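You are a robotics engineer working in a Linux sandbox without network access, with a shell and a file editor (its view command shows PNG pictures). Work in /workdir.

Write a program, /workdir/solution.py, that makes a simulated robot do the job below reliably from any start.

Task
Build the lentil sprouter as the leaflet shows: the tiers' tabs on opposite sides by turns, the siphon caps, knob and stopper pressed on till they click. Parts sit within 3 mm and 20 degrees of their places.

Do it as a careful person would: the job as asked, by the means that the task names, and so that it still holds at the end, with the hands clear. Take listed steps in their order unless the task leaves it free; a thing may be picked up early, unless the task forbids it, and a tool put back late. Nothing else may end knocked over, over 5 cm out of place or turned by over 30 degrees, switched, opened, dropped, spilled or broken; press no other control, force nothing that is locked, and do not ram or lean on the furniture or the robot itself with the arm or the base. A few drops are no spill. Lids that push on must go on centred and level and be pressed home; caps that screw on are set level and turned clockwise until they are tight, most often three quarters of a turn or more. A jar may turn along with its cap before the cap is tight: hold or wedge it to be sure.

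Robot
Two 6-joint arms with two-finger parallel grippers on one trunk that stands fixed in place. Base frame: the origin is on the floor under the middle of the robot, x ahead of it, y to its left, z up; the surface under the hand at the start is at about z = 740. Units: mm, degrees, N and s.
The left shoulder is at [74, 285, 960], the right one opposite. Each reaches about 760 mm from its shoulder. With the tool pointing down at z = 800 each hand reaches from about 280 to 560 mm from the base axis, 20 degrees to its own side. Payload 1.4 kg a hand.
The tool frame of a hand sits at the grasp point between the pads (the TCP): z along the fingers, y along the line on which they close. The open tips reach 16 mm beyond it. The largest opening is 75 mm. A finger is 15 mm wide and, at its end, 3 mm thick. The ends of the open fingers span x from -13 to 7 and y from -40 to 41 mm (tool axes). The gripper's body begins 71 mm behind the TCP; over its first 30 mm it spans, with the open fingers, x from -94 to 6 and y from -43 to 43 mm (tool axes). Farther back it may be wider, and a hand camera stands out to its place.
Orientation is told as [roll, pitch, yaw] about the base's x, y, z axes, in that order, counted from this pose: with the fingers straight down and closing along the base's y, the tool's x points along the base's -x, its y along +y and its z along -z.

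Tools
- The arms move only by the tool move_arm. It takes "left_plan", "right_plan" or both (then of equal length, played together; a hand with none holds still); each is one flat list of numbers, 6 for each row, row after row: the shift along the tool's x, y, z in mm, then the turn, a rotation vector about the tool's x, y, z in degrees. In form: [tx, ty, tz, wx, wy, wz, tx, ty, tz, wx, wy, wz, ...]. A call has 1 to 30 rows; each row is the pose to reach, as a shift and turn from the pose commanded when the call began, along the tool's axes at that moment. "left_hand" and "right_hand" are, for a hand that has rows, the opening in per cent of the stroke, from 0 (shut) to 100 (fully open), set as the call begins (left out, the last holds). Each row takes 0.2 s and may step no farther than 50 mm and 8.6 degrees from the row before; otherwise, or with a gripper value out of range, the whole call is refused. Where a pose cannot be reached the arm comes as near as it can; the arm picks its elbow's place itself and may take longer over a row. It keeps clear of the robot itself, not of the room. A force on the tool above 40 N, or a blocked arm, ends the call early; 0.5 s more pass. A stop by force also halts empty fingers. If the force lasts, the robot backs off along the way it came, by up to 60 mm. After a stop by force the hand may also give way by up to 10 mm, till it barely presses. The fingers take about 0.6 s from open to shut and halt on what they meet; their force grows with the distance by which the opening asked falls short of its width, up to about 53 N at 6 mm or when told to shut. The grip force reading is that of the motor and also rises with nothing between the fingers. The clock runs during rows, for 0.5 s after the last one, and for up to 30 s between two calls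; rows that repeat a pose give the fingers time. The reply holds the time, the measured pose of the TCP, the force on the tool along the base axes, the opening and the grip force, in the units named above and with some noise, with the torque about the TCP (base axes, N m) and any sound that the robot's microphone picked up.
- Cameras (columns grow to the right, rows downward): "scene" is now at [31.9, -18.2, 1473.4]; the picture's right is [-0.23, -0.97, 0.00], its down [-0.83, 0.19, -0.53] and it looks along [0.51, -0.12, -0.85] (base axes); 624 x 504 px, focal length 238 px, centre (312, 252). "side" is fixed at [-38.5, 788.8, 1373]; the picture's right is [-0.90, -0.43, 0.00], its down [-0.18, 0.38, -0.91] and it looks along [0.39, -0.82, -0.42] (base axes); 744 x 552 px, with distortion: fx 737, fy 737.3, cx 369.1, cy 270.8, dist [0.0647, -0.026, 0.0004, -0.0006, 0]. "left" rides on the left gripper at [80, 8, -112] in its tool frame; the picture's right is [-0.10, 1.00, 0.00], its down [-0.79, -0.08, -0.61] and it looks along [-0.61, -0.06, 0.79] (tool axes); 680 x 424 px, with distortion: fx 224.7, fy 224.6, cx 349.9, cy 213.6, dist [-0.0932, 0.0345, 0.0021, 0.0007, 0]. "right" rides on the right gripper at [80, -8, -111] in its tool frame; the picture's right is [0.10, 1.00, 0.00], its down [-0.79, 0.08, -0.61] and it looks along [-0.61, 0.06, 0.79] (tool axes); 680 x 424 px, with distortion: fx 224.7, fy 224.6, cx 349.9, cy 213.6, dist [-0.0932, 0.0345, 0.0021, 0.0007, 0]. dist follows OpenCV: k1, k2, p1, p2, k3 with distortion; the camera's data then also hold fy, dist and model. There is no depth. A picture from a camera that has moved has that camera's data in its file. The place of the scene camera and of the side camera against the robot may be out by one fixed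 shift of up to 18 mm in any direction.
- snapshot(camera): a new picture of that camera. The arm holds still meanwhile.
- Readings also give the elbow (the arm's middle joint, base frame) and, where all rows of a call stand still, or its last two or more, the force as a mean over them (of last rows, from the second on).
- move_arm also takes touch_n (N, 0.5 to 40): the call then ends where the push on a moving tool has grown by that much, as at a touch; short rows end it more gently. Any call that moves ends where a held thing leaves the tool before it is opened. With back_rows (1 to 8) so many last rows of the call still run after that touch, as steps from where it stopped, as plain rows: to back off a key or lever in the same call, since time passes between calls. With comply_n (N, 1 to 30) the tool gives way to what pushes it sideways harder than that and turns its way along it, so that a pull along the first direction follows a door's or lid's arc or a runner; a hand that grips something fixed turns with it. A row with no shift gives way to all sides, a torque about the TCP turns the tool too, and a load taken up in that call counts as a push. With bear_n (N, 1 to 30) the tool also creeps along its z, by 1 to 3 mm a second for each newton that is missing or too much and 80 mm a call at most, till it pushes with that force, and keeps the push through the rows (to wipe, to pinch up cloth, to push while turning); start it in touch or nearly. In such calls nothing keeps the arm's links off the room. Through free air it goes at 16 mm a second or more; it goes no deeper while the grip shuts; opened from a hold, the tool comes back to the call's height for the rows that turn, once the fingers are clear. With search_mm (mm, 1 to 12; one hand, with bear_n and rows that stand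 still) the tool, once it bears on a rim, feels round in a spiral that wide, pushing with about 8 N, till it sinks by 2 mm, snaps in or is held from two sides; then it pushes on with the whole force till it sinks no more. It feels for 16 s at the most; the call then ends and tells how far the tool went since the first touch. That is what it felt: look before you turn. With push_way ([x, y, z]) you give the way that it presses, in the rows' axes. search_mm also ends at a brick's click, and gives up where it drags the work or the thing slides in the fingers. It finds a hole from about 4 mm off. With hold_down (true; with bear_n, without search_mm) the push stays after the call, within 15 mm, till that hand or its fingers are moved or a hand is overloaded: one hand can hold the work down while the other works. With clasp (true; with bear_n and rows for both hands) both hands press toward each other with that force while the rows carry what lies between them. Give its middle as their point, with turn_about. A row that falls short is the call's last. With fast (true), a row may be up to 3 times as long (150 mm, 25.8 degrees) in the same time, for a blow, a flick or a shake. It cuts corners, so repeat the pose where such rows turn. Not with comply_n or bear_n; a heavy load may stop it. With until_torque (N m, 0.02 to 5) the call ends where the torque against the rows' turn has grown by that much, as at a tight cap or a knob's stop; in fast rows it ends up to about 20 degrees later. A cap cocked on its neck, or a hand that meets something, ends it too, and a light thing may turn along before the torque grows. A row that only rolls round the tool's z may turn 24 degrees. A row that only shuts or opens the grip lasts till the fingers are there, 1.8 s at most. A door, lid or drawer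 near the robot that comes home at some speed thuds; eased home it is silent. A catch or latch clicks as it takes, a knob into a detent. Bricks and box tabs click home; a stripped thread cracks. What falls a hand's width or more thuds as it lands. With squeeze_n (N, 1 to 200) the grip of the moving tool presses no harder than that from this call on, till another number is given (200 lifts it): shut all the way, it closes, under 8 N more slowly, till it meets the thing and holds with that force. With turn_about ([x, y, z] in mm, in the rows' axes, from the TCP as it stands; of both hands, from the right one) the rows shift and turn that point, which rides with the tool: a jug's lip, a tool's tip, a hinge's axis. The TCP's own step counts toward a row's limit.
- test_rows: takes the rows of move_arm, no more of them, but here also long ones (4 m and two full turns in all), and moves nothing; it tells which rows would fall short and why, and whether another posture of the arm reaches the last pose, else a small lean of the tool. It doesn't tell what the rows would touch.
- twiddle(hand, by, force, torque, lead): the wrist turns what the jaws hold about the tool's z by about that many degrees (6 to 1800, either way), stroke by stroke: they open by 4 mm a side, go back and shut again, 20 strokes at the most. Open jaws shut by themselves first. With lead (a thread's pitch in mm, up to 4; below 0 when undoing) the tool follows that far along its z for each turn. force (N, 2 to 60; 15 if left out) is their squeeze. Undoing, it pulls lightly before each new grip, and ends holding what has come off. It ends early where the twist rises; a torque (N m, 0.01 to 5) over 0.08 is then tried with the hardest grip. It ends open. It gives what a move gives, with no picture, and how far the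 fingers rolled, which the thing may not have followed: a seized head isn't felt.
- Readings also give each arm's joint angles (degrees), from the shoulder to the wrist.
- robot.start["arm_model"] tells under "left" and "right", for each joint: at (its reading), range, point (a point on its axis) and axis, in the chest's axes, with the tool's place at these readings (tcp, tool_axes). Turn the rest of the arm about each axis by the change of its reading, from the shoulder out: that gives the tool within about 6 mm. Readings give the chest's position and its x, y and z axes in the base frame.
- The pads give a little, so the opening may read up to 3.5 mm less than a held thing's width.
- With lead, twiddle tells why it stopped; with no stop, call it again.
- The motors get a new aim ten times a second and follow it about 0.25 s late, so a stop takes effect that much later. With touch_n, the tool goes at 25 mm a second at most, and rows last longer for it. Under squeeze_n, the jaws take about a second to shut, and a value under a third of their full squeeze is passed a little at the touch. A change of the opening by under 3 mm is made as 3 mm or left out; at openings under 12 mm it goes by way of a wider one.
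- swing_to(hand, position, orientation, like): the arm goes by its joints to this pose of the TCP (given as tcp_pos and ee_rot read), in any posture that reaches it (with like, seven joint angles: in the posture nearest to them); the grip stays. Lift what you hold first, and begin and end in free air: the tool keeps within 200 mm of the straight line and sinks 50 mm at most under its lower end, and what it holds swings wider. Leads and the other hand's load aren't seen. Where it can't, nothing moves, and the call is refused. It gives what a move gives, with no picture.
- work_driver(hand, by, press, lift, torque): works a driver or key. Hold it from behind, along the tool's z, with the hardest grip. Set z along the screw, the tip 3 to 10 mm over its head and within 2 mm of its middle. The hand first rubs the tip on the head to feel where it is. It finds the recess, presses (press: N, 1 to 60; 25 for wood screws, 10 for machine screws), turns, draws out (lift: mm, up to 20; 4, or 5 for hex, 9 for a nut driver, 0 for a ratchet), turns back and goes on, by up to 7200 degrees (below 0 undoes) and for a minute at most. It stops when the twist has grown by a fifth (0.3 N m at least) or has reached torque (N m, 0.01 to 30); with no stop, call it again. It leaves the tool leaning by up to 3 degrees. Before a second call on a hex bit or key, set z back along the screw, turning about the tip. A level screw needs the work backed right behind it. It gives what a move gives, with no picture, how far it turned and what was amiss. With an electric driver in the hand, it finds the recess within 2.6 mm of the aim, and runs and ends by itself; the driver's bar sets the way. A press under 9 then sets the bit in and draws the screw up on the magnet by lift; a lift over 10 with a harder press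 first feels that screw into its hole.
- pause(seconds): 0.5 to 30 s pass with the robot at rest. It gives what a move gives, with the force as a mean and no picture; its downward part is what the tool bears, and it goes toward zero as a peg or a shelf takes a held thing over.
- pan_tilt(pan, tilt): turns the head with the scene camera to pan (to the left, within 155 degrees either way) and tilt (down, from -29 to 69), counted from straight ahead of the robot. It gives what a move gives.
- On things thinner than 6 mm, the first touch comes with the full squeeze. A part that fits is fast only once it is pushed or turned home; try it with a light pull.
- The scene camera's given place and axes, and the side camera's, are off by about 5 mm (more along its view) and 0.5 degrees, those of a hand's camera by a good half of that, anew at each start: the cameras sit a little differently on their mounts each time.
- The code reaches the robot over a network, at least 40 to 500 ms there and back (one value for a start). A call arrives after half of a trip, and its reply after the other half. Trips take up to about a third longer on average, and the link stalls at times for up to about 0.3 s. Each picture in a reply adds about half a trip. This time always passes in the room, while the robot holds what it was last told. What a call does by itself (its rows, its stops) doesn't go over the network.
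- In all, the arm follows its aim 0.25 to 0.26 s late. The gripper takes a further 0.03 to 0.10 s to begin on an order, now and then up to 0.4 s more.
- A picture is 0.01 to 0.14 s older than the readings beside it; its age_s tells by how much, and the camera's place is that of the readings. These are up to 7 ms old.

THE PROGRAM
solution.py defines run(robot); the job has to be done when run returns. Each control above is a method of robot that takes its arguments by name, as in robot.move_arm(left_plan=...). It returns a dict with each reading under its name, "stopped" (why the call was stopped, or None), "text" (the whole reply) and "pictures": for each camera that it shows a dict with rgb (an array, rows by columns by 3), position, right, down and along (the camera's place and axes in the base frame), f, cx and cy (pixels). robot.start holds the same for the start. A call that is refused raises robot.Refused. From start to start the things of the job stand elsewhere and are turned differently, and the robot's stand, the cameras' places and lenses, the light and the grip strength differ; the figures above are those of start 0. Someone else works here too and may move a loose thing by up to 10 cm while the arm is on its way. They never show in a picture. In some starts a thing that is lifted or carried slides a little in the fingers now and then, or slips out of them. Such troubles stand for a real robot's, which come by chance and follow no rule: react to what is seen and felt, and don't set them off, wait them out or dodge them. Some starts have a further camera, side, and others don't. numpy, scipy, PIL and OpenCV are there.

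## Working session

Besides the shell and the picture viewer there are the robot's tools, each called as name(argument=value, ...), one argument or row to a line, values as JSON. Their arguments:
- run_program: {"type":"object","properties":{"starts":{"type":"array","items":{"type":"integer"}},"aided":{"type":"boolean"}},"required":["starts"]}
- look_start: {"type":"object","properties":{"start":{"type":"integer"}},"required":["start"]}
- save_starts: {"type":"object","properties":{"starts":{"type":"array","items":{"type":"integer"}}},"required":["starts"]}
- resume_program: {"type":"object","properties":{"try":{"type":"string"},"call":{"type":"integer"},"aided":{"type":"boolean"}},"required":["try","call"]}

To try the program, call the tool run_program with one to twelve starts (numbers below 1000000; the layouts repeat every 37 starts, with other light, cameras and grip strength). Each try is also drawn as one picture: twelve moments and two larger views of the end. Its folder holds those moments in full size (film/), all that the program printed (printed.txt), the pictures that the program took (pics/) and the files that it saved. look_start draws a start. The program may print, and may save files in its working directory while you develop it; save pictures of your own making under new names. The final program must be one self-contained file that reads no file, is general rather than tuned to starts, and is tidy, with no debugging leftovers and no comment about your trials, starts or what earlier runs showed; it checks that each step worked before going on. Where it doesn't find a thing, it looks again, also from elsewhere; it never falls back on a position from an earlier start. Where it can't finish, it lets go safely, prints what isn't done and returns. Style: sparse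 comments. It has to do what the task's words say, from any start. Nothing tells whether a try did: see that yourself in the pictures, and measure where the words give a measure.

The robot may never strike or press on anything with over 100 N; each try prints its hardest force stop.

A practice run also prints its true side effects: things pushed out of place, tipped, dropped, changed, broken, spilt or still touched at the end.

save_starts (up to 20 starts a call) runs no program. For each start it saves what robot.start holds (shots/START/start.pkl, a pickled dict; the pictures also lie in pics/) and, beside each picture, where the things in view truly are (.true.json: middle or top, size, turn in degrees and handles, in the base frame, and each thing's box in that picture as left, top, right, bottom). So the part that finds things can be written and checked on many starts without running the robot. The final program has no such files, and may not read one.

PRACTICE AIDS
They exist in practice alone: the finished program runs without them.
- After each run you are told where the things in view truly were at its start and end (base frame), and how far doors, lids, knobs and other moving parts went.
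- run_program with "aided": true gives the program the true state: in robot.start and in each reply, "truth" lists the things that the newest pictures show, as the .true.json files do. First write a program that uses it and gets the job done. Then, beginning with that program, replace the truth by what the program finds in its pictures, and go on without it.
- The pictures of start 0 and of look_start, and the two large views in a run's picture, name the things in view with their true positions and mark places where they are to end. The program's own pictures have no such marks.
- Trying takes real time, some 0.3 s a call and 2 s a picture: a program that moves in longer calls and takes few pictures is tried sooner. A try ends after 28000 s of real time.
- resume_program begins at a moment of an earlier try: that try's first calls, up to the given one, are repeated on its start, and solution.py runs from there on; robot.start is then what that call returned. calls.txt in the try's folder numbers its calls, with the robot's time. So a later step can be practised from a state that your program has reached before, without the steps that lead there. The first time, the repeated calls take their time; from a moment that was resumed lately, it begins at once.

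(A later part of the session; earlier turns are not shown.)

```bash
cd /workdir/src && sed -n 66,200p f_eyes.py
```

```text
    def plan(self, arm, end, gap):
        """Paths of joint readings, best first. Each has three waypoints, which are varied while room is lacking."""
        start, load = arm.q, carry(arm.grip, arm.held.kind.hull) if arm.held else None
        blend = np.maximum(1 - np.abs(np.linspace(0, 4, 49)[:, None] - np.arange(5)), 0)

        def judge(routes):
            paths = blend @ routes
            poses = arm.pose_at(paths)
            room = self.clearance(arm, poses, gap, load=load)
            length = np.cumsum(norm(np.diff(origin(poses), axis=1)) + np.abs(np.diff(paths, axis=1)).max(-1), 1)
            length = np.pad(length, ((0, 0), (1, 0)))
            wanted = np.minimum(room[:, :1] + length / 3, room[:, -1:] + (length[:, -1:] - length) / 3)
            lack = np.maximum(np.minimum(wanted, 25) - room, 0)
            cramp = np.maximum(min(joint_room(routes[0, ::4]).min(), 3) - joint_room(routes).min(1), 0)
            worst = (lack * np.where(room < 8, 2, 1)).max(1) + 3 * cramp
            return length[:, -1] + 30 * worst + 30 * lack.mean(1), worst

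        routes = np.array([[start, *waypoints, end] for waypoints in self.waypoints(arm, start, end)])
        routes = routes[np.isfinite(routes).all((1, 2))]
        costs, lacks = judge(routes)
        random = np.random.default_rng(0)
        for size in np.geomspace(16, 3, 16):
            if lacks[np.argmin(costs)] < 4:
                break
            trials = routes[np.argsort(costs)[random.geometric(0.25, 32).clip(1, len(costs)) - 1]]
            change = random.normal(size=(32, 3, 6)) * (random.random((32, 3, 1)) < 0.6) + random.normal(size=(32, 1, 6))
            trials[:, 1:4] += change * size * [0.5, 0.5, 0.7, 1, 1, 1.5] * (random.random((32, 1, 6)) < 0.6)
            trials[:, 1:4] = np.clip(trials[:, 1:4], JOINT_LOW + 4, JOINT_HIGH - 4)
            routes, costs, lacks = map(np.concatenate, zip((routes, costs, lacks), (trials, *judge(trials))))
        order = np.argsort(costs)
        log('travel', arm.name, origin(arm.pose_at(end)), end, 'cost %.0f lack %.0f of %d' % (costs[order[0]], lacks[order[0]], len(costs)))  # dev
        order = order[lacks[order] < 20]
        return blend @ routes[order[np.unique(np.geomspace(1, len(order), 6).astype(int)) - 1]] if len(order) else []

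    @staticmethod
    def rise(arm, height):
        """Straight up, or as far as the arm's reach allows."""
        for goal in lifted(arm.pose, height * np.array([1, 0.6, 0.3])):
            if arm.room(goal) > -6:
                return arm.go(goal, 8)

    @staticmethod
    def waypoints(arm, start, end):
        def raised(q, by, back):
            poses = lifted(shift(*np.outer(-heading(q[0]), back + np.array([0, 25, 50, 80]))) @ arm.pose_at(q), by)
            reached = arm.room(poses) > 3
            return arm.joints(poses[np.argmax(reached)]) if reached.any() else q + [0, -by / 6, 0, 0, 0, 0]

        yield np.linspace(start, end, 5)[1:4]
        for by, back in ((30, 0), (70, 0), (120, 0), (70, 70), (190, 0), (150, 90)):
            first, middle, last = (raised(q, by, back) for q in (start, (start + end) / 2, end))
            yield (start + middle) / 2, middle, (middle + end) / 2
            yield np.linspace(first, end, 4)[:3]
            yield np.linspace(start, last, 4)[1:]
            yield np.linspace(first, last, 3)
        for reach in (230, 320):
            q = (start + end) / 2
            high = arm.joints(tool_pose(origin(arm.base) + reach * heading(q[0]) + [0, 0, 70], q[0] - q[5], 10))
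            yield raised(start, 60, 0), high, raised(end, 60, 0)

    def park(self, arm):
        yaws, leans = grid(arm.side * np.arange(-20, 61, 10.0), (0, 10))
        poses = tool_pose(origin(arm.base) + 175 * heading(yaws) + [0, 0, 60], yaws, leans)
        room = np.minimum(self.clearance(arm, poses, STROKE), 70) + arm.side * yaws / 20 - leans / 10
        self.travel(arm, poses[np.argmax(room - 200 * (arm.room(poses) < 1))], None if arm.held else STROKE)

    def cover(self, view, part=None):
        """Marks what the hand, its load and the parts in front of part hide in a view."""
        view.hidden[:] = 0
        arm = getattr(view, 'arm', None)
        if arm:
            tool = view.pose @ inverse(from_twist(arm.errors[12:]) @ arm.mount)
            pieces = [finger_piece(k, side, view.gap) for k in range(4) for side in (-1, 1)]
            pieces += [np.column_stack(grid((-94, 7), (-45, 45), (-66, -100))),
                       np.column_stack(grid((-70, -14), (-30, 30), (-90, -150)))]
            if arm.held and arm.held is not part:
                pieces.append(carry(arm.grip, arm.held.kind.body))
            for piece in pieces:
                view.hide(carry(tool, piece), 10 if not arm.calibrated else 2 if part is arm.held else 4)
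        if part is None or not part.mark:
            return
        eye = origin(view.pose)
        for other in self.standing():
            beneath = other.ground < part.ground - 5
            if other is not part and not beneath and norm(other.middle - eye) < norm(part.middle - eye):
                view.hide(other.body(), 3)
            if other.kind is TIER and other.turn_known and (other is part or not beneath):
                view.hide(carry(other.pose, TAB), 2)

    def in_view(self, view, part):
        """How much of a part's outline a view shows; none if it is far off or seen too much from the side."""
        away = part.middle - origin(view.pose)
        distance = norm(away)
        steep = -away[2] - part.kind.height / 2 > distance * (0.25 if part.kind.big else 0.1)
        if not steep or distance > (620 if part.kind.big else 400) or norm(view.flat(part.middle)) > 1.6:
            return 0.0
        self.cover(view, part)
        return view.shows(view.pixels(view.outline(part.body(), 40)[0])).mean()

    def sight(self, view, part):
        """Fits a part where it was or, failing that, near by; gives the fit and where it started from, or None."""
        rough, good = not view.arm.calibrated, 0.55 if part.kind.big else 0.72
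        fit = None if rough else fit_part(view, part, part.pose, (5, 5, 3))
        if fit and fit.quality > good and fit.shown > 0.35 and (fit.quality > 0.75 or norm(fit.shift) < 5):
            return fit, np.zeros(3)
        if part in self.stack[:-1]:
            return None
        others = [other.middle for other in self.standing()
                  if other.colour == part.colour and other is not part and abs(other.ground - part.ground) < 20]
        ground = 'table' if part.on_table else None
        for score, place in best_places([view], part, part.spot, 70 if rough else 130, ground, 4):
            if score > 0.55 and all(norm((place - other)[:2]) > part.kind.radius + 4 for other in others):
                start = place - part.spot
                fit = fit_part(view, part, shift(*start) @ part.pose, (12, 12, 12 if rough else 2), (10, 7, 4, 2.5, 2.5))
                return (fit, start) if fit.quality > (good if rough else 0.75) and fit.shown > 0.35 else None
        return None

    def displace(self, part, by):
        """Notes that a part has been moved, and with it the whole stack if it is on that."""
        along = [other for other in self.standing() if other.built] if part.built else [part]
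        for other in along:
            other.put(shift(*by[:2]) @ other.pose, up=0.5)
        part.turn_known = part.built and part.turn_known

    @staticmethod
    def bare_at(view, part):
        pixels = view.pixels(part.middle + np.vstack([circle(part.kind.radius * share, 0, 16) for share in (0.2, 0.5)]))
        return (view.match('table', pixels) > 0.4).mean()

    def look(self, arm):
        """A picture from the hand. The arm may still have swayed in it, so it takes a second one to believe a change."""
        for trusting in (False, True):
            view = arm.snapshot()
            view.pose = arm.camera(view.q, arm.errors)
```

```bash
cd /workdir/src && cat g_hands.py
```

```text
# ---------------------------------------------------------------- handling

RISE = 40.0
TURNS = np.arange(-180, 180, 10.0)


def pinch(top, yaw, lean, depth):
    """The tool pose whose fingertips lie about the plumb line through top and reach down by depth."""
    pose = tool_pose(top, yaw, lean) @ shift(0, 0, 3 - TIP)
    return lifted(pose, top[..., 2] - depth - carry(pose, finger_piece(0, 1, 0))[..., 2].min(-1))


def holds(part):
    """The ways to take a part as it stands or lies, as tool poses in its own axes."""
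    kind = part.kind
    if part.upright:
        yaw, lean, side = grid(TURNS, np.arange(-5, 56, 5), (-1, 1) if kind.wall else (0,))
        top = np.array([0, 0, kind.hold_top])
        if kind.wall:
            # The flat pads have to lie evenly on the curved wall.
            back = (kind.hold_depth - 6) / 2 * (np.tan(np.radians(42 - lean)) - np.tan(np.radians(lean)))
            top = top + (side * (kind.wall + 1.7))[:, None] * heading(yaw + 90) - back[:, None] * heading(yaw)
        return pinch(top, yaw, lean, kind.hold_depth)
    if not part.lying:
        return inverse(part.pose) @ pinch(part.mark.point, *grid(TURNS, np.arange(-30, 56, 5)), kind.height - 6)
    way, skew, lean = grid((0, 90, 180, 270), (0, 10, -10, 20, -20), np.arange(-30, 49, 6))
    along = bearing(part.attitude[:3, 2]) + skew
    top = part.middle + (1.5 * (way % 180 == 0))[:, None] * heading(along)
    keep = (way % 180 == 0) | (lean % 12 == 0) & (lean > -10)
    return (inverse(part.pose) @ pinch(top, along + way, lean, kind.radius - 1.5))[keep]


def squared(part, tool):
    """The pose of a part once it is gripped: the pads turn a lying one into line."""
    skew = wrap(4 * (bearing(tool[..., :3, 1]) - bearing(part.attitude[:3, 2]))) / 4
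    return shift(*part.middle) @ turn(Z, skew * part.lying) @ shift(*-part.middle) @ part.pose


class Handler(Workcell):
    def use(self, arm):
        if self.active is not arm:
            self.park(self.active)
            self.active = arm
        if not arm.calibrated:
            self.survey(arm)

    def close_looks(self, arm, part):
        """Up to four views of a part from near by, each from another side."""
        tried = []
        while len(tried) < 4 and part.mark:
            poses, distance, swing, lean, room = self.viewpoints(arm, part.middle, (200, 230, 260, 300, 350), (8, 16))
            if not len(poses):
                return
            merit = np.minimum(room, 25) * 6 - distance / 2 - np.abs(swing) / 5 - self.bad_luck(poses)
            if part.upright and not (part.kind is STOPPER and part.tumbled):
                merit -= np.maximum(lean, 10)
            else:
                facing = (origin(poses @ arm.mount) - part.middle) @ part.attitude[:3, 2] / distance
                merit -= 150 * np.abs(np.abs(facing) - 0.7)
            for earlier in tried:
                merit += np.minimum(np.abs(swing - earlier), 45) * 2
            tried.append(swing[np.argmax(merit)])
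            self.travel(arm, poses[np.argmax(merit)], None if arm.held or arm.gap > 20 else STROKE)
            view = self.look(arm)
            if part.mark:
                yield view

    def inspect(self, arm, part):
        """Looks until it is known how the part lies and is turned."""
        views = []
        for view in self.close_looks(arm, part):
            views.append(view)
            if not part.kind.big:
                if len(views) > 1 and self.confirm(views, part):
                    return True
            elif part.seen is view or (part.kind.hole and self.find_tilt(view, part)):
                if part.built or not part.kind.hole or self.find_turn(view, part, 0.27 - 0.05 * len(views)) is not None:
                    return True
        return False

    def confirm(self, views, part):
        """Settles from close views whether a small part stands or lies, and which end is which."""
        misfit, pose = self.posture(views, part, part.spot)
        log('  confirm', part.name, '%.2f' % misfit, origin(pose @ shift(z=part.kind.height / 2)) - part.middle, pose[2, 2], part.attitude[2, 2])  # dev
        if misfit > 0.45:
            return False
        if part.lying or abs(pose[2, 2]) < 0.9:
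            part.put(pose, 3)
            part.tumbled = True
        trust = sum(self.right_way(view, part) for view in views)
        if part.kind is STOPPER and not part.tumbled:
            trust += 4 * part.attitude[2, 2]
        if trust < 0:
            part.put(part.flipped, 3)
        return abs(trust) > 0.9 - 0.15 * len(views)

    def look_over(self, arm, target):
        """Two steep views of a place, from different sides."""
        views = []
        for swing_wish in (-35, 35):
            poses, distance, swing, lean, room = self.viewpoints(arm, target, (210, 250, 300, 350), (8, 16))
            if len(poses):
                merit = np.minimum(room, 25) * 6 - distance / 2 - np.abs(swing - swing_wish) - 2 * np.maximum(lean, 5)
                self.travel(arm, poses[np.argmax(merit - self.bad_luck(poses))], STROKE)
                views.append(self.look(arm))
        return views

    def locate(self, part):
        arm, top = self.main, self.stack[-1]
        self.use(arm)
        for _ in range(3):
            if part.mark and self.inspect(arm, part):
                return
            part.mark = None
            views = self.look_over(arm, top.middle) if top.built else []
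            if part.last_spot is not None and norm((part.last_spot - top.middle)[:2]) > 60:
                views += self.look_over(arm, np.append(part.last_spot[:2], TABLE))
            self.find(views + self.survey(arm), [other for other in self.parts if not other.built])
        raise Failed(f'the {part.name} is not to be found')

    def bad_luck(self, poses):
        """A cost for poses like those at which something went wrong."""
        cost = np.zeros(len(poses))
        for goal in self.bad_goals:
            near = norm(origin(poses - goal)) < 40
            cost += 60 * near * (np.trace(poses[:, :3, :3] @ goal[:3, :3].T, axis1=1, axis2=2) > 1 + 2 * np.cos(0.4))
        return cost

    def rate(self, arm, poses, part, least=1.5):
        """How easily the hand takes or leaves a part at each tool pose; minus infinity where it can't."""
        keys = np.round(1000 * poses.reshape(-1, 16) + 0.123).astype(int)
        _, first, spread = np.unique(keys, axis=0, return_index=True, return_inverse=True)
        unique = poses.reshape(-1, 4, 4)[first]
        merit = np.full(len(unique), -np.inf)
        reach = arm.room(unique, lifted(unique, RISE))
        for batch in np.array_split(np.flatnonzero((reach > 0) & (np.abs(unique[:, 2, 1]) < 0.5)), 1 + len(unique) // 1000):
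            if len(batch):
                room = np.min([self.clearance(arm, lifted(unique[batch], height), gap, [part]) for height, gap in
                               ((0, part.kind.width), (0, part.kind.opening), (RISE / 2, part.kind.opening))], 0)
                merit[batch] = np.where(room > least, 60 * np.log(np.clip(room, 1, 14)) + 30 * np.minimum(room - 1, 0), -np.inf)
                merit[batch] += 20 * np.log(np.minimum(reach[batch], 15) + 2)
        merit -= self.bad_luck(unique)
        return merit[spread.ravel()].reshape(poses.shape[:-2])

    def choose(self, arm, part, targets, costs):
        """The best hold by which the part can be taken and left at one of the targets, and its merit."""
        ways = holds(part)
        picks = part.pose @ ways
        own = part.distance(carry(picks, hand_balls(part.kind.opening)[0])) - hand_balls(part.kind.opening)[1]
        merit = self.rate(arm, picks, part) + np.where(own.min(-1) > 2, 8 * np.minimum(own.min(-1), 5), -np.inf)
        ways, merit = ways[np.isfinite(merit)], merit[np.isfinite(merit)]
        if not len(ways):
            return -np.inf, None
        lean = -np.degrees(np.arcsin(np.clip(ways[:, 2, 0], -1, 1)))
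        merit -= part.upright * np.abs(lean - 12) * (0.4 if part.kind.big else 1.0)
        grips = inverse(squared(part, part.pose @ ways)) @ part.pose @ ways
        merit -= 3 * norm(to_twist(inverse(grips) @ ways)[:, 3:])
        total = merit + self.rate(arm, targets[:, None] @ grips, part) - costs[:, None]
        target, way = np.unravel_index(np.argmax(total), total.shape)
        log('choose', arm.name, part.name, len(ways), 'merit %.0f of %.0f, cost %.0f' % (merit[way], total.max(), costs[target]), 'lean %.0f' % -np.degrees(np.arcsin((part.pose @ ways[way])[2, 0])), arm.joints(part.pose @ ways[way]), arm.joints(targets[target] @ ways[way]))  # dev
        return total.max(), ways[way]

    def take(self, arm, part, hold):
        kind, planned = part.kind, part.pose
        self.travel(arm, lifted(planned @ hold, RISE), kind.opening, then=planned @ hold)
        for height in (kind.hold_depth + 5, 0):
            self.look(arm)
            if not part.mark or norm(origin(part.pose - planned)) > 8:
                raise Failed(f'the {part.name} has been moved')
            goal = shift(*origin(part.pose - planned)) @ lifted(planned @ hold, height)
            arm.lower(goal, pace=6)
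            if norm(origin(arm.pose - goal)) > 1.5:
                arm.lower(goal)
            if arm.pose[2, 3] > goal[2, 3] + 4:
                raise Failed(f'something is in the way of the {part.name}')
        self.look(arm)
        if not part.mark:
            raise Failed(f'the {part.name} has been moved')
        pose = squared(part, arm.pose)
        arm.set_gap(0, 4)
        if not kind.width / 2 < arm.gap < (kind.height if abs(hold[2, 1]) > 0.7 else kind.width) + 3:
            raise Failed(f'the fingers missed the {part.name}')
        arm.held, arm.grip = part, inverse(arm.pose) @ pose
        arm.grip[1, 3] = inverse(hold)[1, 3] if kind.wall else -arm.grip[1, 2] * kind.height / 2
        part.mark, part.built = None, False
        log('grip', part.name, to_twist(hold @ arm.grip))  # dev
        self.rise(arm, RISE)

    def aim(self, arm, targets, costs):
        """The best of the targets for the part in the hand."""
        merit = self.rate(arm, targets @ inverse(arm.grip), arm.held, least=-1.5) - costs
        if not np.isfinite(merit.max()):
            raise Failed(f'there is no way to put the {arm.held.name} down')
        return targets[np.argmax(merit)]

    def measure_load(self, arm, view):
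        """Where the part truly hangs in the fingers."""
        part = arm.held
        self.cover(view, part)
        pose = arm.pose @ arm.grip
        if part.kind is TIER:
            view.hide(carry(pose, TAB), 3)
        if part.kind.big:
            fit = fit_part(view, part, pose, (3, 3, 5, 1.5, 1.5), (12, 8, 5, 2.5, 2.5))
        else:
            # Only the ends are of use: the flanks lie against the fingers or mirror what is below.
            across = arm.pose[:3, 1]
            fit = Fit(view, [carry(pose, part.kind.body)], part.colour, (0.5, 0.5, 5), (10, 6, 3, 2.5), 80,
                      usable=lambda points: np.abs((points - origin(pose)) @ across) < 0.55 * part.kind.radius)
        log('  held', part.name, type(fit).__name__, 'shown %.2f q %.2f' % (fit.shown, fit.quality), fit.shift, fit.tilt)  # dev
        if fit.quality > 0.45:
            arm.grip = inverse(arm.pose) @ fit.motion @ pose

    def let_go(self, arm):
        part, pose = arm.held, arm.pose @ arm.grip
        arm.set_gap(part.kind.opening, 4)
        arm.held = None
        return pose

    def sites(self, part, count=8):
        """Free places on the table that the main arm reaches with ease."""
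        spots = self.room.cells[::3, ::3].reshape(-1, 3) + [0, 0, 6]
        reach = norm((spots - origin(self.main.base))[:, :2])
        spots = spots[(reach > 220) & (reach < 560) & self.room.on_table(spots, part.kind.radius + 30)]
        free = np.min([self.room.distance(spots)] + [other.distance(spots) for other in self.standing()
                                                      if other is not part], 0) - part.kind.radius
        merit = np.minimum(free, 90) - np.abs(norm((spots - origin(self.main.base))[:, :2]) - 350) / 3
        merit[free < 15] = -np.inf
        sites = []
        while len(sites) < count and np.isfinite(merit.max()):
            sites.append((*spots[np.argmax(merit), :2], TABLE, merit.max()))
            merit[norm(spots - spots[np.argmax(merit)]) < 45] = -np.inf
        return np.reshape(sites, (-1, 4))

    def table_targets(self, part, upright):
        """Poses on the table, with their costs; a lying part is to be stood up, or else laid to suit that."""
        sites = self.sites(part)
        if not len(sites):
            raise Failed('there is no free place on the table')
        index, yaw, tilt = grid(range(len(sites)), TURNS, (0,) if upright else (12, 18, 24, 90, 105, 120))
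        sites = sites[index.astype(int)]
        outward = bearing(sites[:, :3] - origin(self.main.base))
        costs = 2 * tilt - sites[:, 3] / 2 + (tilt > 45) * (120 + 2 * np.abs(wrap(yaw + 180 - outward)))
        return resting(part.kind, sites, yaw, tilt), costs

    def set_down(self, arm, target):
        part = arm.held
        self.travel(arm, lifted(target @ inverse(arm.grip), RISE), then=target @ inverse(arm.grip))
        self.look(arm)
        tool = target @ inverse(arm.grip)
        arm.go(lifted(tool, 22))
        arm.lower(lifted(tool, -12), 4, 2)
        log('set down', origin(arm.pose @ arm.grip - target)); side(self, part.name)  # dev
        if arm.pose[2, 3] > tool[2, 3] + 12:
            raise Failed(f'something is in the way under the {part.name}')
        pose = self.let_go(arm)
        middle, axis = origin(pose @ shift(z=part.kind.height / 2)), pose[:3, 2]
        if axis[2] > 0.8:
            part.put(shift(*pose[:2, 3], TABLE) @ turn(Z, bearing(pose[:3, 0])))
        else:
            part.put(resting(part.kind, np.append(middle[:2], TABLE), bearing(axis), 90))
        self.rise(arm, RISE)
        side(self, part.name)  # dev

    def rearrange(self, part):
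        """Stands a part up, or moves it to where the main arm can work with it."""
        targets, costs = self.table_targets(part, part.upright)
        for arm in sorted(self.arms, key=lambda arm: arm is not self.main):
            merit, hold = self.choose(arm, part, targets, costs)
            if np.isfinite(merit):
                self.use(arm)
                self.take(arm, part, hold)
                return self.set_down(arm, self.aim(arm, targets, costs))
        raise Failed(f'neither hand can take the {part.name}')

    def fetch(self, part, seats, costs):
        """Takes a part into the main hand so that it can be left at one of the seats on the stack.

        Where that can't be done as the part lies, it is only rearranged, and this gives False.
        """
        if part.upright:
            merit, hold = self.choose(self.main, part, shift(*self.stack[-1].mark.point) @ seats, costs)
            if np.isfinite(merit):
                self.take(self.main, part, hold)
                return True
        self.rearrange(part)
        return False
```

```bash
cd /workdir/src && cat h_build.py; cat ../dev/x7.py; cat ../dev/mk.py; cat ../dev/res.py
```

```text
# ---------------------------------------------------------------- the job

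TRIES = 6
# Push fits: where the foot of the part enters (x, z on what takes it), and how far it then sinks.
FITS = {CAP: (24.0, 29.5, 19.5), KNOB: (0.0, 24.0, 14.0), STOPPER: (35.0, 20.5, 9.0)}


class Builder(Handler):
    def __init__(self, robot):
        super().__init__(robot)
        self.ready, self.troubles, self.doubts = False, 0, []

    def take_stock(self):
        self.get_bearings()
        self.main = self.active = min(self.arms, key=lambda arm: norm(self.bowl.middle - origin(arm.base)))
        views = self.survey(self.main)
        self.find(views, self.parts)
        self.review(views)
        self.room.heights[:] = np.inf
        for view in views:
            self.room.carve(view, 800)
        self.room.find_table()
        self.room.update(self.parts)
        for part in self.parts[1:5]:
            for view in views if part.mark else ():
                self.find_turn(view, part)
        self.ready = True

    def prospects(self, spot):
        """How well each loose part could be taken in its turn, with the stack growing at spot."""
        merits = {}
        for part, height in zip(self.parts[1:], (50, 86, 122, 158, 158, 158, 158, 182, 200)):
            self.parts[0] = Part('stack', Kind(66, height, [(66, 0)], (0, 0, 0)), None)
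            self.parts[0].put(shift(*spot))
            if part.mark and not part.built:
                merits[part] = np.clip(self.rate(self.main, part.pose @ holds(part), part).max(), 0, 190)
        self.parts[0] = self.bowl
        return merits

    def make_room(self):
        """Moves away the parts that the stack would shut in as it grows."""
        for part, merit in self.prospects(self.bowl.spot).items():
            if merit < 130 and part.mark and self.rate(self.main, part.pose @ holds(part), part).max() > merit + 30:
                log('make room', part.name, merit)  # dev
                self.locate(part)
                self.rearrange(part)

    def place_bowl(self):
        """Brings the bowl nearer if it stands where the arm is too stretched for fine work."""
        arm, bowl = self.main, self.bowl
        self.locate(bowl)

        def strain(spot):
            return 1.5 * max(norm((spot - origin(arm.base))[:2]) - 460, 0)

        def worth(spot):
            return sum(self.prospects(spot).values()) - strain(spot)

        if strain(bowl.spot) > 100:
            spots = self.sites(bowl)[:, :3]
            gains = np.array([worth(spot) for spot in spots]) - worth(bowl.spot)
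            log('bowl sites', spots, gains)  # dev
            if (gains > 60).any():
                targets, costs = shift(*spots[gains > 60].T) @ bowl.attitude, -gains[gains > 60]
                merit, hold = self.choose(arm, bowl, targets, costs)
                if np.isfinite(merit):
                    self.take(arm, bowl, hold)
                    self.set_down(arm, self.aim(arm, targets, costs))
                    self.locate(bowl)
        bowl.built = True

    def hover(self, seats, costs, back=0.0):
        """Holds the load over the best of the seats on the stack's top part, and sees that this is still there."""
        arm, top = self.main, self.stack[-1]
        for _ in range(3):
            before = shift(*top.mark.point)
            seat = self.aim(arm, before @ seats, costs)
            tool = seat @ inverse(arm.grip)
            above = lifted(shift(*-back * heading(bearing(tool[:3, 0]))) @ tool, RISE)
            self.travel(arm, above, then=tool)
            view = self.look(arm)
            if top.seen is not view:
                if not self.inspect(arm, top):
                    raise Failed(f'the {top.name} is not in sight')
                if norm(top.mark.point - origin(before)) < 3:
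                    self.travel(arm, above, then=tool)
                    view = self.look(arm)
            if norm(top.mark.point - origin(before)) < 8:
                self.measure_load(arm, view)
                return shift(*top.mark.point) @ inverse(before) @ seat, view
        raise Failed('the stack does not stay in its place')

    def find_way_in(self, entry, sink, play):
        """Pokes about entry, always where the opening is likeliest to be, until the held part sinks in."""
        arm = self.main
        arm.clicked = False
        big, pokes = arm.held.kind.big, np.zeros((0, 3))
        offsets = np.column_stack(grid(np.arange(-7, 7.1, 0.5), np.arange(-7, 7.1, 0.5), [0]))
        chance = np.exp(-norm(offsets) / 1.2)
        covers = norm(offsets[:, None] - offsets) < play
        for attempt in range(12):
            goal = shift(*offsets[np.argmax(covers @ chance)]) @ entry @ inverse(arm.grip)
            for height in (13, 8, 4):
                if height < arm.pose[2, 3] - goal[2, 3] + 4:
                    arm.go(lifted(goal, height), 6)
            arm.lower(lifted(goal, -sink - 3), 4, 2)
            reached = origin(arm.pose @ arm.grip - entry)
            if -4 < reached[2] < -0.8 and not big:
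                arm.lower(lifted(arm.pose, -sink - 3), 10, 2)
                reached = origin(arm.pose @ arm.grip - entry)
            log('poke', offsets[np.argmax(covers @ chance)], reached)  # dev
            pokes = np.vstack([pokes, reached])
            # The shallowest poke tells how high the rim truly is.
            inside = pokes[:, 2] < (min(attempt / 2 - 2.5, -1) if big else np.clip(pokes[:, 2].max(), 0, 6) - 5)
            if inside[-1] or arm.clicked:
                return
            chance = np.exp(-norm(offsets) / 1.2)
            for poke, went_in in zip(pokes, inside):
                chance *= np.where(norm((offsets - poke)[:, :2]) < play, 5 if went_in else 0.15, 1)
            arm.go(lifted(arm.pose, max(9 - reached[2], 5)))
        raise Failed(f'the {arm.held.name} does not go in')

    def straighten(self, middle):
        """Nested parts have play: slides the top one, whose middle this is, toward the bowl's axis."""
        arm = self.main
        way = (self.bowl.mark.point - middle) * [1, 1, 0]
        goal = shift(*way * min(1, 3 / (norm(way) + 1e-9))) @ arm.pose
        for _ in range(3):
            if norm(origin(arm.pose - goal)[:2]) > 0.7:
                arm.go(goal)
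        log('straighten', way, origin(arm.pose - goal))  # dev

    def is_nested(self, part, seat):
        if norm(part.mark.point - origin(seat)) > 10:
            return False
        self.cover(part.seen, part)
        fit = fit_part(part.seen, part, part.pose, (3, 3, 3, 3, 3))
        miss = origin(fit.motion @ part.pose - seat)
        log('nested', miss, 'tilt', fit.tilt, 'q %.2f' % fit.quality, 'yaw %.1f of %.1f' % (part.yaw, bearing(seat[:3, 0]))); side(self, part.name, self.stack[-1].name, 'bowl')  # dev
        level = (fit.motion @ part.pose)[2, 2] > np.cos(np.radians(2))
        return level and norm(miss) < 4.5 and abs(wrap(part.yaw - bearing(seat[:3, 0]))) < 7

    def stack_on(self, part):
        arm, beneath = self.main, self.stack[-1]
        yaw = self.room.depth - 90 if beneath is self.bowl else beneath.yaw + (0 if part is self.lid else 180)
        place = shift(z=beneath.kind.height - NEST) @ turn(Z, yaw)
        # Where the wrist can't turn far enough, the part is set on at another turn and taken again.
        seats, costs = place @ turn(Z, TURNS), np.where(TURNS == 0, 0, 100 + np.abs(TURNS))
        if not self.troubles:
            self.make_room()
        for _ in range(7):
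            self.locate(part)
            if self.is_nested(part, shift(*beneath.mark.point) @ place):
                part.built = True
                return self.stack.append(part)
            if self.fetch(part, seats, costs):
                seat, _ = self.hover(seats, costs)
                save_state(self, 'over_' + part.name.split()[0])  # dev
                self.find_way_in(lifted(seat, NEST), NEST, 2.0)
                self.straighten(origin(arm.pose @ arm.grip))
                seat[:2, 3] = self.let_go(arm)[:2, 3]
                part.put(seat, 3, 0.5)
                self.rise(arm, RISE)
        raise Failed(f'the {part.name} does not sit right')

    def press_on(self, part):
        base = self.stack[-1]
        x, z, sink = FITS[part.kind]
        for _ in range(7):
            self.locate(part)
            if part.upright and not part.on_table and norm((part.mark.point - origin(base.pose @ shift(x)))[:2]) < 4.5:
                if not any(self.press_top(part) for _ in range(3)):
                    self.doubts.append(f'the {part.name} was pressed hard, but no click was heard')
                part.built = True
            elif self.fetch(part, base.attitude @ shift(x, 0, z - sink) @ turn(Z, TURNS), 0 * TURNS):
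                self.push_in(part)
            if part.built:
                side(self, part.name, base.name)  # dev
                return
        raise Failed(f'the {part.name} does not click on')

    def push_in(self, part):
        arm, base = self.main, self.stack[-1]
        x, z, sink = FITS[part.kind]
        seat, view = self.hover(base.attitude @ shift(x, 0, z - sink) @ turn(Z, TURNS), 0 * TURNS, 8)
        hole = self.find_turn(view, base) if part.kind is CAP else None
        entry = lifted(seat, sink)
        log('entry', None if hole is None else hole - origin(base.pose @ shift(x, 0, z)))  # dev
        entry[:3, 3] = origin(base.pose @ shift(x, 0, z)) if hole is None else hole
        self.entry = entry; save_state(self, 'over_' + part.name.split()[-1])  # dev
        self.find_way_in(entry, sink, 1.5)
        if not arm.clicked:
            arm.push(30, sink)
        log('pushed', arm.clicked, origin(arm.pose @ arm.grip - entry))  # dev
        part.built = arm.clicked
        if part.built:
            self.straighten(base.mark.point + origin(arm.pose @ arm.grip - entry))
        slid = (self.let_go(arm) - entry)[:3, 3] * [1, 1, 0]
        base.put(base.pose, 2, 0.4)
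        part.put(shift(*slid - [0, 0, sink]) @ entry, 3, 3)
        self.rise(arm, RISE)

    def press_top(self, part):
        """Presses a part home with the shut fingertips; tells whether it clicked."""
        arm, top = self.main, origin(part.pose @ shift(z=part.kind.height))
        yaw, lean = grid(TURNS, np.arange(0, 51, 5))
        # A leaning finger touches with its front corner.
        poses = tool_pose(top, yaw, lean) @ shift(-1 - 5.5 * ramp(lean, 0, 5), 0, -TIP)
        room = self.clearance(arm, lifted(poses, -3), 0, [part])
        merit = 15 * np.minimum(room, 8) + 20 * np.minimum(arm.room(poses, lifted(poses, RISE)), 5) - lean
        goal = poses[np.argmax(merit - self.bad_luck(poses))]
        self.travel(arm, lifted(goal, RISE), 0, then=goal)
        self.look(arm)
        arm.go(lifted(goal, 20))
        arm.clicked = False
        arm.lower(lifted(goal, -12), 4, 2)
        arm.push(34, FITS[part.kind][2])
        log('pressed top', arm.clicked, origin(arm.pose - goal))  # dev
        arm.go(lifted(arm.pose, 30), 8)
        return arm.clicked

    def add_cap(self):
        """Takes a cap that has gone astray first, lest it be built in, or else one that the stack will get in the way of."""
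        def leisure(cap):
            return norm(cap.spot - self.bowl.spot) - 40 * cap.lying - 1000 * (not cap.on_table) if cap.mark else -np.inf

        self.press_on(min((cap for cap in self.caps if not cap.built), key=leisure))

    def free_hand(self):
        """Backs off from what the hand was doing, and puts down what it holds."""
        arm = self.active
        if not arm.held and arm.gap < 30:
            arm.set_gap(30)
        if self.clearance(arm, arm.pose, arm.gap) < 25 or arm.pose[2, 3] < TABLE + 90:
            self.rise(arm, RISE)
        if arm.held:
            upright = (arm.pose @ arm.grip)[2, 2] > 0.9
            self.set_down(arm, self.aim(arm, *self.table_targets(arm.held, upright)))

    def withdraw(self):
        self.free_hand()
        self.park(self.active)

    def attempt(self, step):
        """Tries a step, and counts how often in a row something has gone wrong."""
        try:
            if self.troubles:
                self.free_hand()
            step()
            self.troubles = 0
        except (Failed, ValueError, cv2.error) as trouble:
            print(f'Trouble: {trouble}.')
            log('TROUBLE', trouble, '' if isinstance(trouble, Failed) else traceback.format_exc()); side(self, *[p.name for p in self.parts if not p.mark], 'xx')  # dev
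            self.troubles += 1
            if self.last_goal is not None:
                self.bad_goals.append(self.last_goal)
        return not self.troubles

    def to_do(self):
        """The steps that are left, in the leaflet's order."""
        steps = [('finding the parts', self.take_stock, self.ready), ('placing the bowl', self.place_bowl, self.bowl.built)]
        for count, tier in enumerate(self.tiers):
            steps += [(f'stacking the {tier.name}', partial(self.stack_on, tier), tier.built),
                      (f'pressing a cap into the {tier.name}', self.add_cap, sum(cap.built for cap in self.caps) > count)]
        steps += [('putting the lid on', partial(self.stack_on, self.lid), self.lid.built)]
        steps += [(f'pressing the {part.name} on', partial(self.press_on, part), part.built)
                  for part in (self.knob, self.stopper)]
        return {name: step for name, step, done in steps if not done}

    def build(self):
        for _ in range(40):
            if not self.to_do() or self.troubles >= TRIES:
                break
            name = next(iter(self.to_do()))  # dev
            self.attempt(next(iter(self.to_do().values())))
            if not self.troubles: log('DONE', name); save_state(self, 'done%d' % (11 - len(self.to_do())))  # dev
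        if not any(self.attempt(self.withdraw) for _ in range(TRIES)):
            print('The hand could not be drawn back.')
        for doubt in self.doubts:
            print(f'Not sure: {doubt}.')
        print(f"Not done: {', '.join(self.to_do())}." if self.to_do() else 'The sprouter is built.')
def main(robot):
    Builder(robot).build()
def run(robot): dev_run(robot, main)
# mk.py main.py | final : builds ../solution.py
import glob,sys,re
src=''.join(open(f).read() for f in sorted(glob.glob('/workdir/src/[a-y]_*.py')))
if sys.argv[1]=='final':
    src=''.join(l for l in src.splitlines(True) if not l.rstrip().endswith('# dev'))+'\n\ndef run(robot):\n    Builder(robot).build()\n'
else:
    src+=open('/workdir/dev/hooks.py').read()+open(sys.argv[1]).read()
compile(src,'solution.py','exec')
open('/workdir/solution.py','w').write(src)
# res.py RUNPREFIX : verdicts from the last truth in the logs (aided) and the troubles
exec(open('/workdir/dev/lib.py').read())
for d in sorted(glob.glob('/workdir/runs/%s*'%sys.argv[1])):
    L=open(d+'/out.txt').read().split('\n')
    pokes=''; 
    for l in L:
        w=l.split()
        if len(w)>2 and w[2]=='poke': pokes+='p'
        if len(w)>2 and w[2]=='pushed': pokes+='!' if w[3]=='True' else '?'
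        if len(w)>2 and w[2]=='DONE': pokes+=' '
        if len(w)>2 and w[2]=='grip': pokes+='g'
        if len(w)>2 and w[2]=='TROUBLE': pokes+='T'
    print('==',os.path.basename(d),pokes.strip())
    for l in L:
        w=l.split()
        if len(w)>2 and (w[2] in ('TROUBLE','MOVED','STOPPED','NOT','TEST') or (w[2]=='HEARD' and w[3]!='snap') or l.split()[2:4]==['pressed','top']): print('  ',' '.join(w[:1]+w[2:])[:150])
        if len(w)>2 and w[2]=='held':
            v=np.array(l[l.index('[')+1:l.index(']')].split(),float); q=float(w[w.index('q')+1])
            if norm(v)>3.5 or q<0.6: print('  ',' '.join(w[:1]+w[2:]))
```

```bash
cd /workdir/runs; ls -d 033*; grep -n "find lid\|find bowl\|sight lid\|GONE\|TROUBLE\|table " 033_start28/out.txt | head -40 | cut -c1-170; echo; grep -n "find lid\|sight lid\|GONE\|TROUBLE" 033_start32/out.txt | head -30 | cut -c1-170; cat ../dev/hooks.py
```

```text
033_start28
033_start29
033_start30
033_start31
033_start32
033_start33
033_start34
033_start35
1:  0    0.0 table 1.0 262.314547118618 [-433.58  558.53]
6:  5    6.5 table 1.0 262.3567786395443 [-434.07  562.38]
7:  5    6.5   find bowl 1.00 0.00 [ 524.1  -115.99  740.  ]
8:  5    6.5   find bowl 0.59 0.00 [ 348.1  -367.99  740.  ]
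12:  5    6.5   find lid 0.64 0.00 [572.1  364.01 740.  ]
13:  5    6.5   find lid 0.64 0.00 [ 344.1  -363.99  740.  ]
14:  5    6.5   find lid 0.50 0.00 [512.1  264.01 740.  ]
31: 14   20.1     sight lid          d 527 shown 0.53
37: 17   23.8     sight lid          d 546 shown 1.00
43: 20   27.1     sight lid          d 501 shown 0.88
67: 23   31.4     sight lid          d 526 shown 0.60
71: 23   31.4     sight lid          d 546 shown 1.00
75: 23   31.4     sight lid          d 500 shown 1.00
91: 23   31.4     sight lid          d 526 shown 0.60
95: 23   31.4     sight lid          d 546 shown 1.00
99: 23   31.4     sight lid          d 500 shown 1.00
149: 23   31.4     sight lid          d 526 shown 0.60
158: 23   31.4     sight lid          d 545 shown 1.00
163: 23   31.4     sight lid          d 499 shown 1.00
171: 23   31.4 table 0.5 256.25809934458 [-432.12  765.47]
201: 26   45.0     sight lid          d 569 shown 1.00
254: 53   99.8     sight lid          d 586 shown 1.00
291: 64  121.3     MOVED [('siphon cap', array([ 56.51, -11.26,  -2.19]))] GONE [] of 5
297: 65  121.3     MOVED [('siphon cap', array([ 56.36, -10.91,  -2.41]))] GONE [] of 5
348: 90  164.0     sight lid          d 592 shown 1.00
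404:115  207.8     sight lid          d 529 shown 1.00
470:145  253.3     sight lid          d 451 shown 0.60
510:164  277.6     sight lid          d 618 shown 0.50
529:175  290.4     sight lid          d 599 shown 1.00
603:211  343.0     sight lid          d 440 shown 1.00
628:229  369.7     sight lid          d 607 shown 1.00
659:249  397.9     sight lid          d 468 shown 0.80
663:252  401.8     sight lid          d 504 shown 0.47
758:304  468.1   find lid 0.67 0.00 [ 341.13 -362.14  740.  ]
761:307  473.6     sight lid          d 344 shown 1.00 q 1.00 [ 0.11 -2.72  2.56]
766:307  473.6 TROUBLE neither hand can take the lid 
769:311  476.6     sight lid          d 345 shown 1.00 q 1.00 [-1.04 -0.84  0.58]
773:311  476.6 TROUBLE neither hand can take the lid 
775:313  478.6 TROUBLE the arm cannot get there 
777:315  479.5 TROUBLE the arm cannot get there 

11:  5    9.0   find lid 0.61 0.00 [527.14 359.04 740.  ]
33: 19   29.1     sight lid          d 487 shown 0.97
39: 22   32.8     sight lid          d 466 shown 0.47
66: 25   37.8     sight lid          d 479 shown 1.00
70: 25   37.8     sight lid          d 463 shown 0.57
89: 25   37.8     sight lid          d 479 shown 1.00
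93: 25   37.8     sight lid          d 463 shown 0.57
161: 25   37.8     sight lid          d 479 shown 1.00
166: 25   37.8     sight lid          d 463 shown 0.55
207: 28   53.3     sight lid          d 551 shown 1.00
243: 48   90.5     sight lid          d 554 shown 1.00
267: 61  114.8     sight lid          d 571 shown 1.00
414:124  231.2     sight lid          d 421 shown 0.50
445:138  253.1     sight lid          d 606 shown 0.45
450:141  256.0     sight lid          d 567 shown 1.00
455:144  258.9     sight lid          d 609 shown 0.53
472:155  273.1     sight lid          d 585 shown 1.00
490:162  282.1     sight lid          d 616 shown 0.70
540:186  329.1     sight lid          d 620 shown 1.00
623:224  385.9     sight lid          d 423 shown 1.00
645:242  414.3     sight lid          d 590 shown 1.00
665:258  438.4     sight lid          d 605 shown 1.00
688:268  451.5     sight lid          d 505 shown 1.00
780:318  524.9   find lid 0.87 0.00 [ 341.95 -301.11  740.  ]
785:322  537.4     sight lid          d 293 shown 1.00 q 1.00 [ 3.61 -3.43  1.03]
789:322  537.4 TROUBLE neither hand can take the lid 
794:328  550.9     sight lid          d 195 shown 0.85 q 1.00 [-3.81  1.28  1.41]
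798:328  550.9 TROUBLE neither hand can take the lid 
803:334  564.1     sight lid          d 346 shown 1.00 q 1.00 [-2.11 -1.56  0.64]
807:334  564.1 TROUBLE neither hand can take the lid 


# dev hooks
import pickle, sys, time, traceback
np.set_printoptions(precision=2, suppress=True, linewidth=220)
_LOG = [None]; _T = [0.0, 0]
def log(*a):
    print('%3d %6.1f' % (_T[1], _T[0]), *a, file=_LOG[0], flush=True)
class Spy:
    def __init__(s, robot):
        s.r = robot; s.start = robot.start; s.Refused = robot.Refused; s.calls = []; s.truth = robot.start.get('truth')
        _LOG[0] = open('out.txt', 'w')
    def __getattr__(s, name):
        def call(**kw):
            r = getattr(s.r, name)(**kw); _T[1] += 1; _T[0] = r.get('time_s', _T[0])
            if r.get('truth') is not None: s.truth = r['truth']
            s.calls.append((name, kw, {k: (v if k != 'pictures' else {c: {a: b for a, b in p.items() if a != 'rgb'} for c, p in v.items()}) for k, v in r.items()}))
            return r
        return call
    def save(s):
        pickle.dump(({k: v for k, v in s.start.items() if k != 'pictures'}, s.calls), open('calls.pkl', 'wb'))
def save_state(cell, tag):
    robot = cell.robot; cell.robot = None; seen = [p.seen for p in cell.parts]; field = cell.room.field; cell.room.field = None
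    for a in cell.arms: a.robot = None
    for p in cell.parts: p.seen = None
    class P(pickle.Pickler):
        def persistent_id(s, o): return o.__name__ if isinstance(o, type) and o.__name__ in globals() and globals()[o.__name__] is o and o.__module__ == Part.__module__ else next((k for k in ('BOWL','TIER','LID','CAP','KNOB','STOPPER') if globals()[k] is o), None)
    with open('state_%03d_%s.pkl' % (_T[1], tag), 'wb') as f: P(f).dump(cell)
    cell.robot = robot; cell.room.field = field
    for a in cell.arms: a.robot = robot
    for p, s in zip(cell.parts, seen): p.seen = s
def load_state(path, robot=None):
    class U(pickle.Unpickler):
        def persistent_load(s, k): return globals()[k]
    cell = U(open(path, 'rb')).load(); cell.robot = robot; cell.room.build(cell.room.heights)
    for p in cell.parts: p.__dict__.setdefault("tumbled", False); p.__dict__.setdefault("turns", 0.0)
    cell.troubles = 0; cell.__dict__.setdefault("ready", True)
    _T[1] = int(path.split('state_')[1][:3])
    for a in cell.arms:
        a.robot = robot; a.clicked = False
        if robot and a.name + '_tcp_pos' in robot.start: a.note(robot.start)
    return cell
def dev_run(robot, main):
    spy = Spy(robot); t = time.process_time()
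    try: main(spy)
    except Exception: print(traceback.format_exc()[-900:]); log(traceback.format_exc())
    spy.save(); print('calls', _T[1], 'time', _T[0], 'cpu', round(time.process_time() - t))
def tr(cell, *names):
    for t in cell.robot.truth or []:
        if any(all(w in t['name'] for w in n.split()) for n in names) and not ('lid' in names and 'knob' in t['name'] and 'knob' not in names): log('TRUTH', t['name'], np.array(t['centre']) - ('tier' in t['name']) * 10 * heading(t['yaw']), 'yaw', t['yaw'], 'tilt', t['tilt'], t['foot_top_z'])
def side(cell, *names):
    if cell.robot.truth is None: return
    cell.robot.snapshot(camera='side' if 'side' in cell.robot.start['pictures'] else 'scene'); tr(cell, *names)
```

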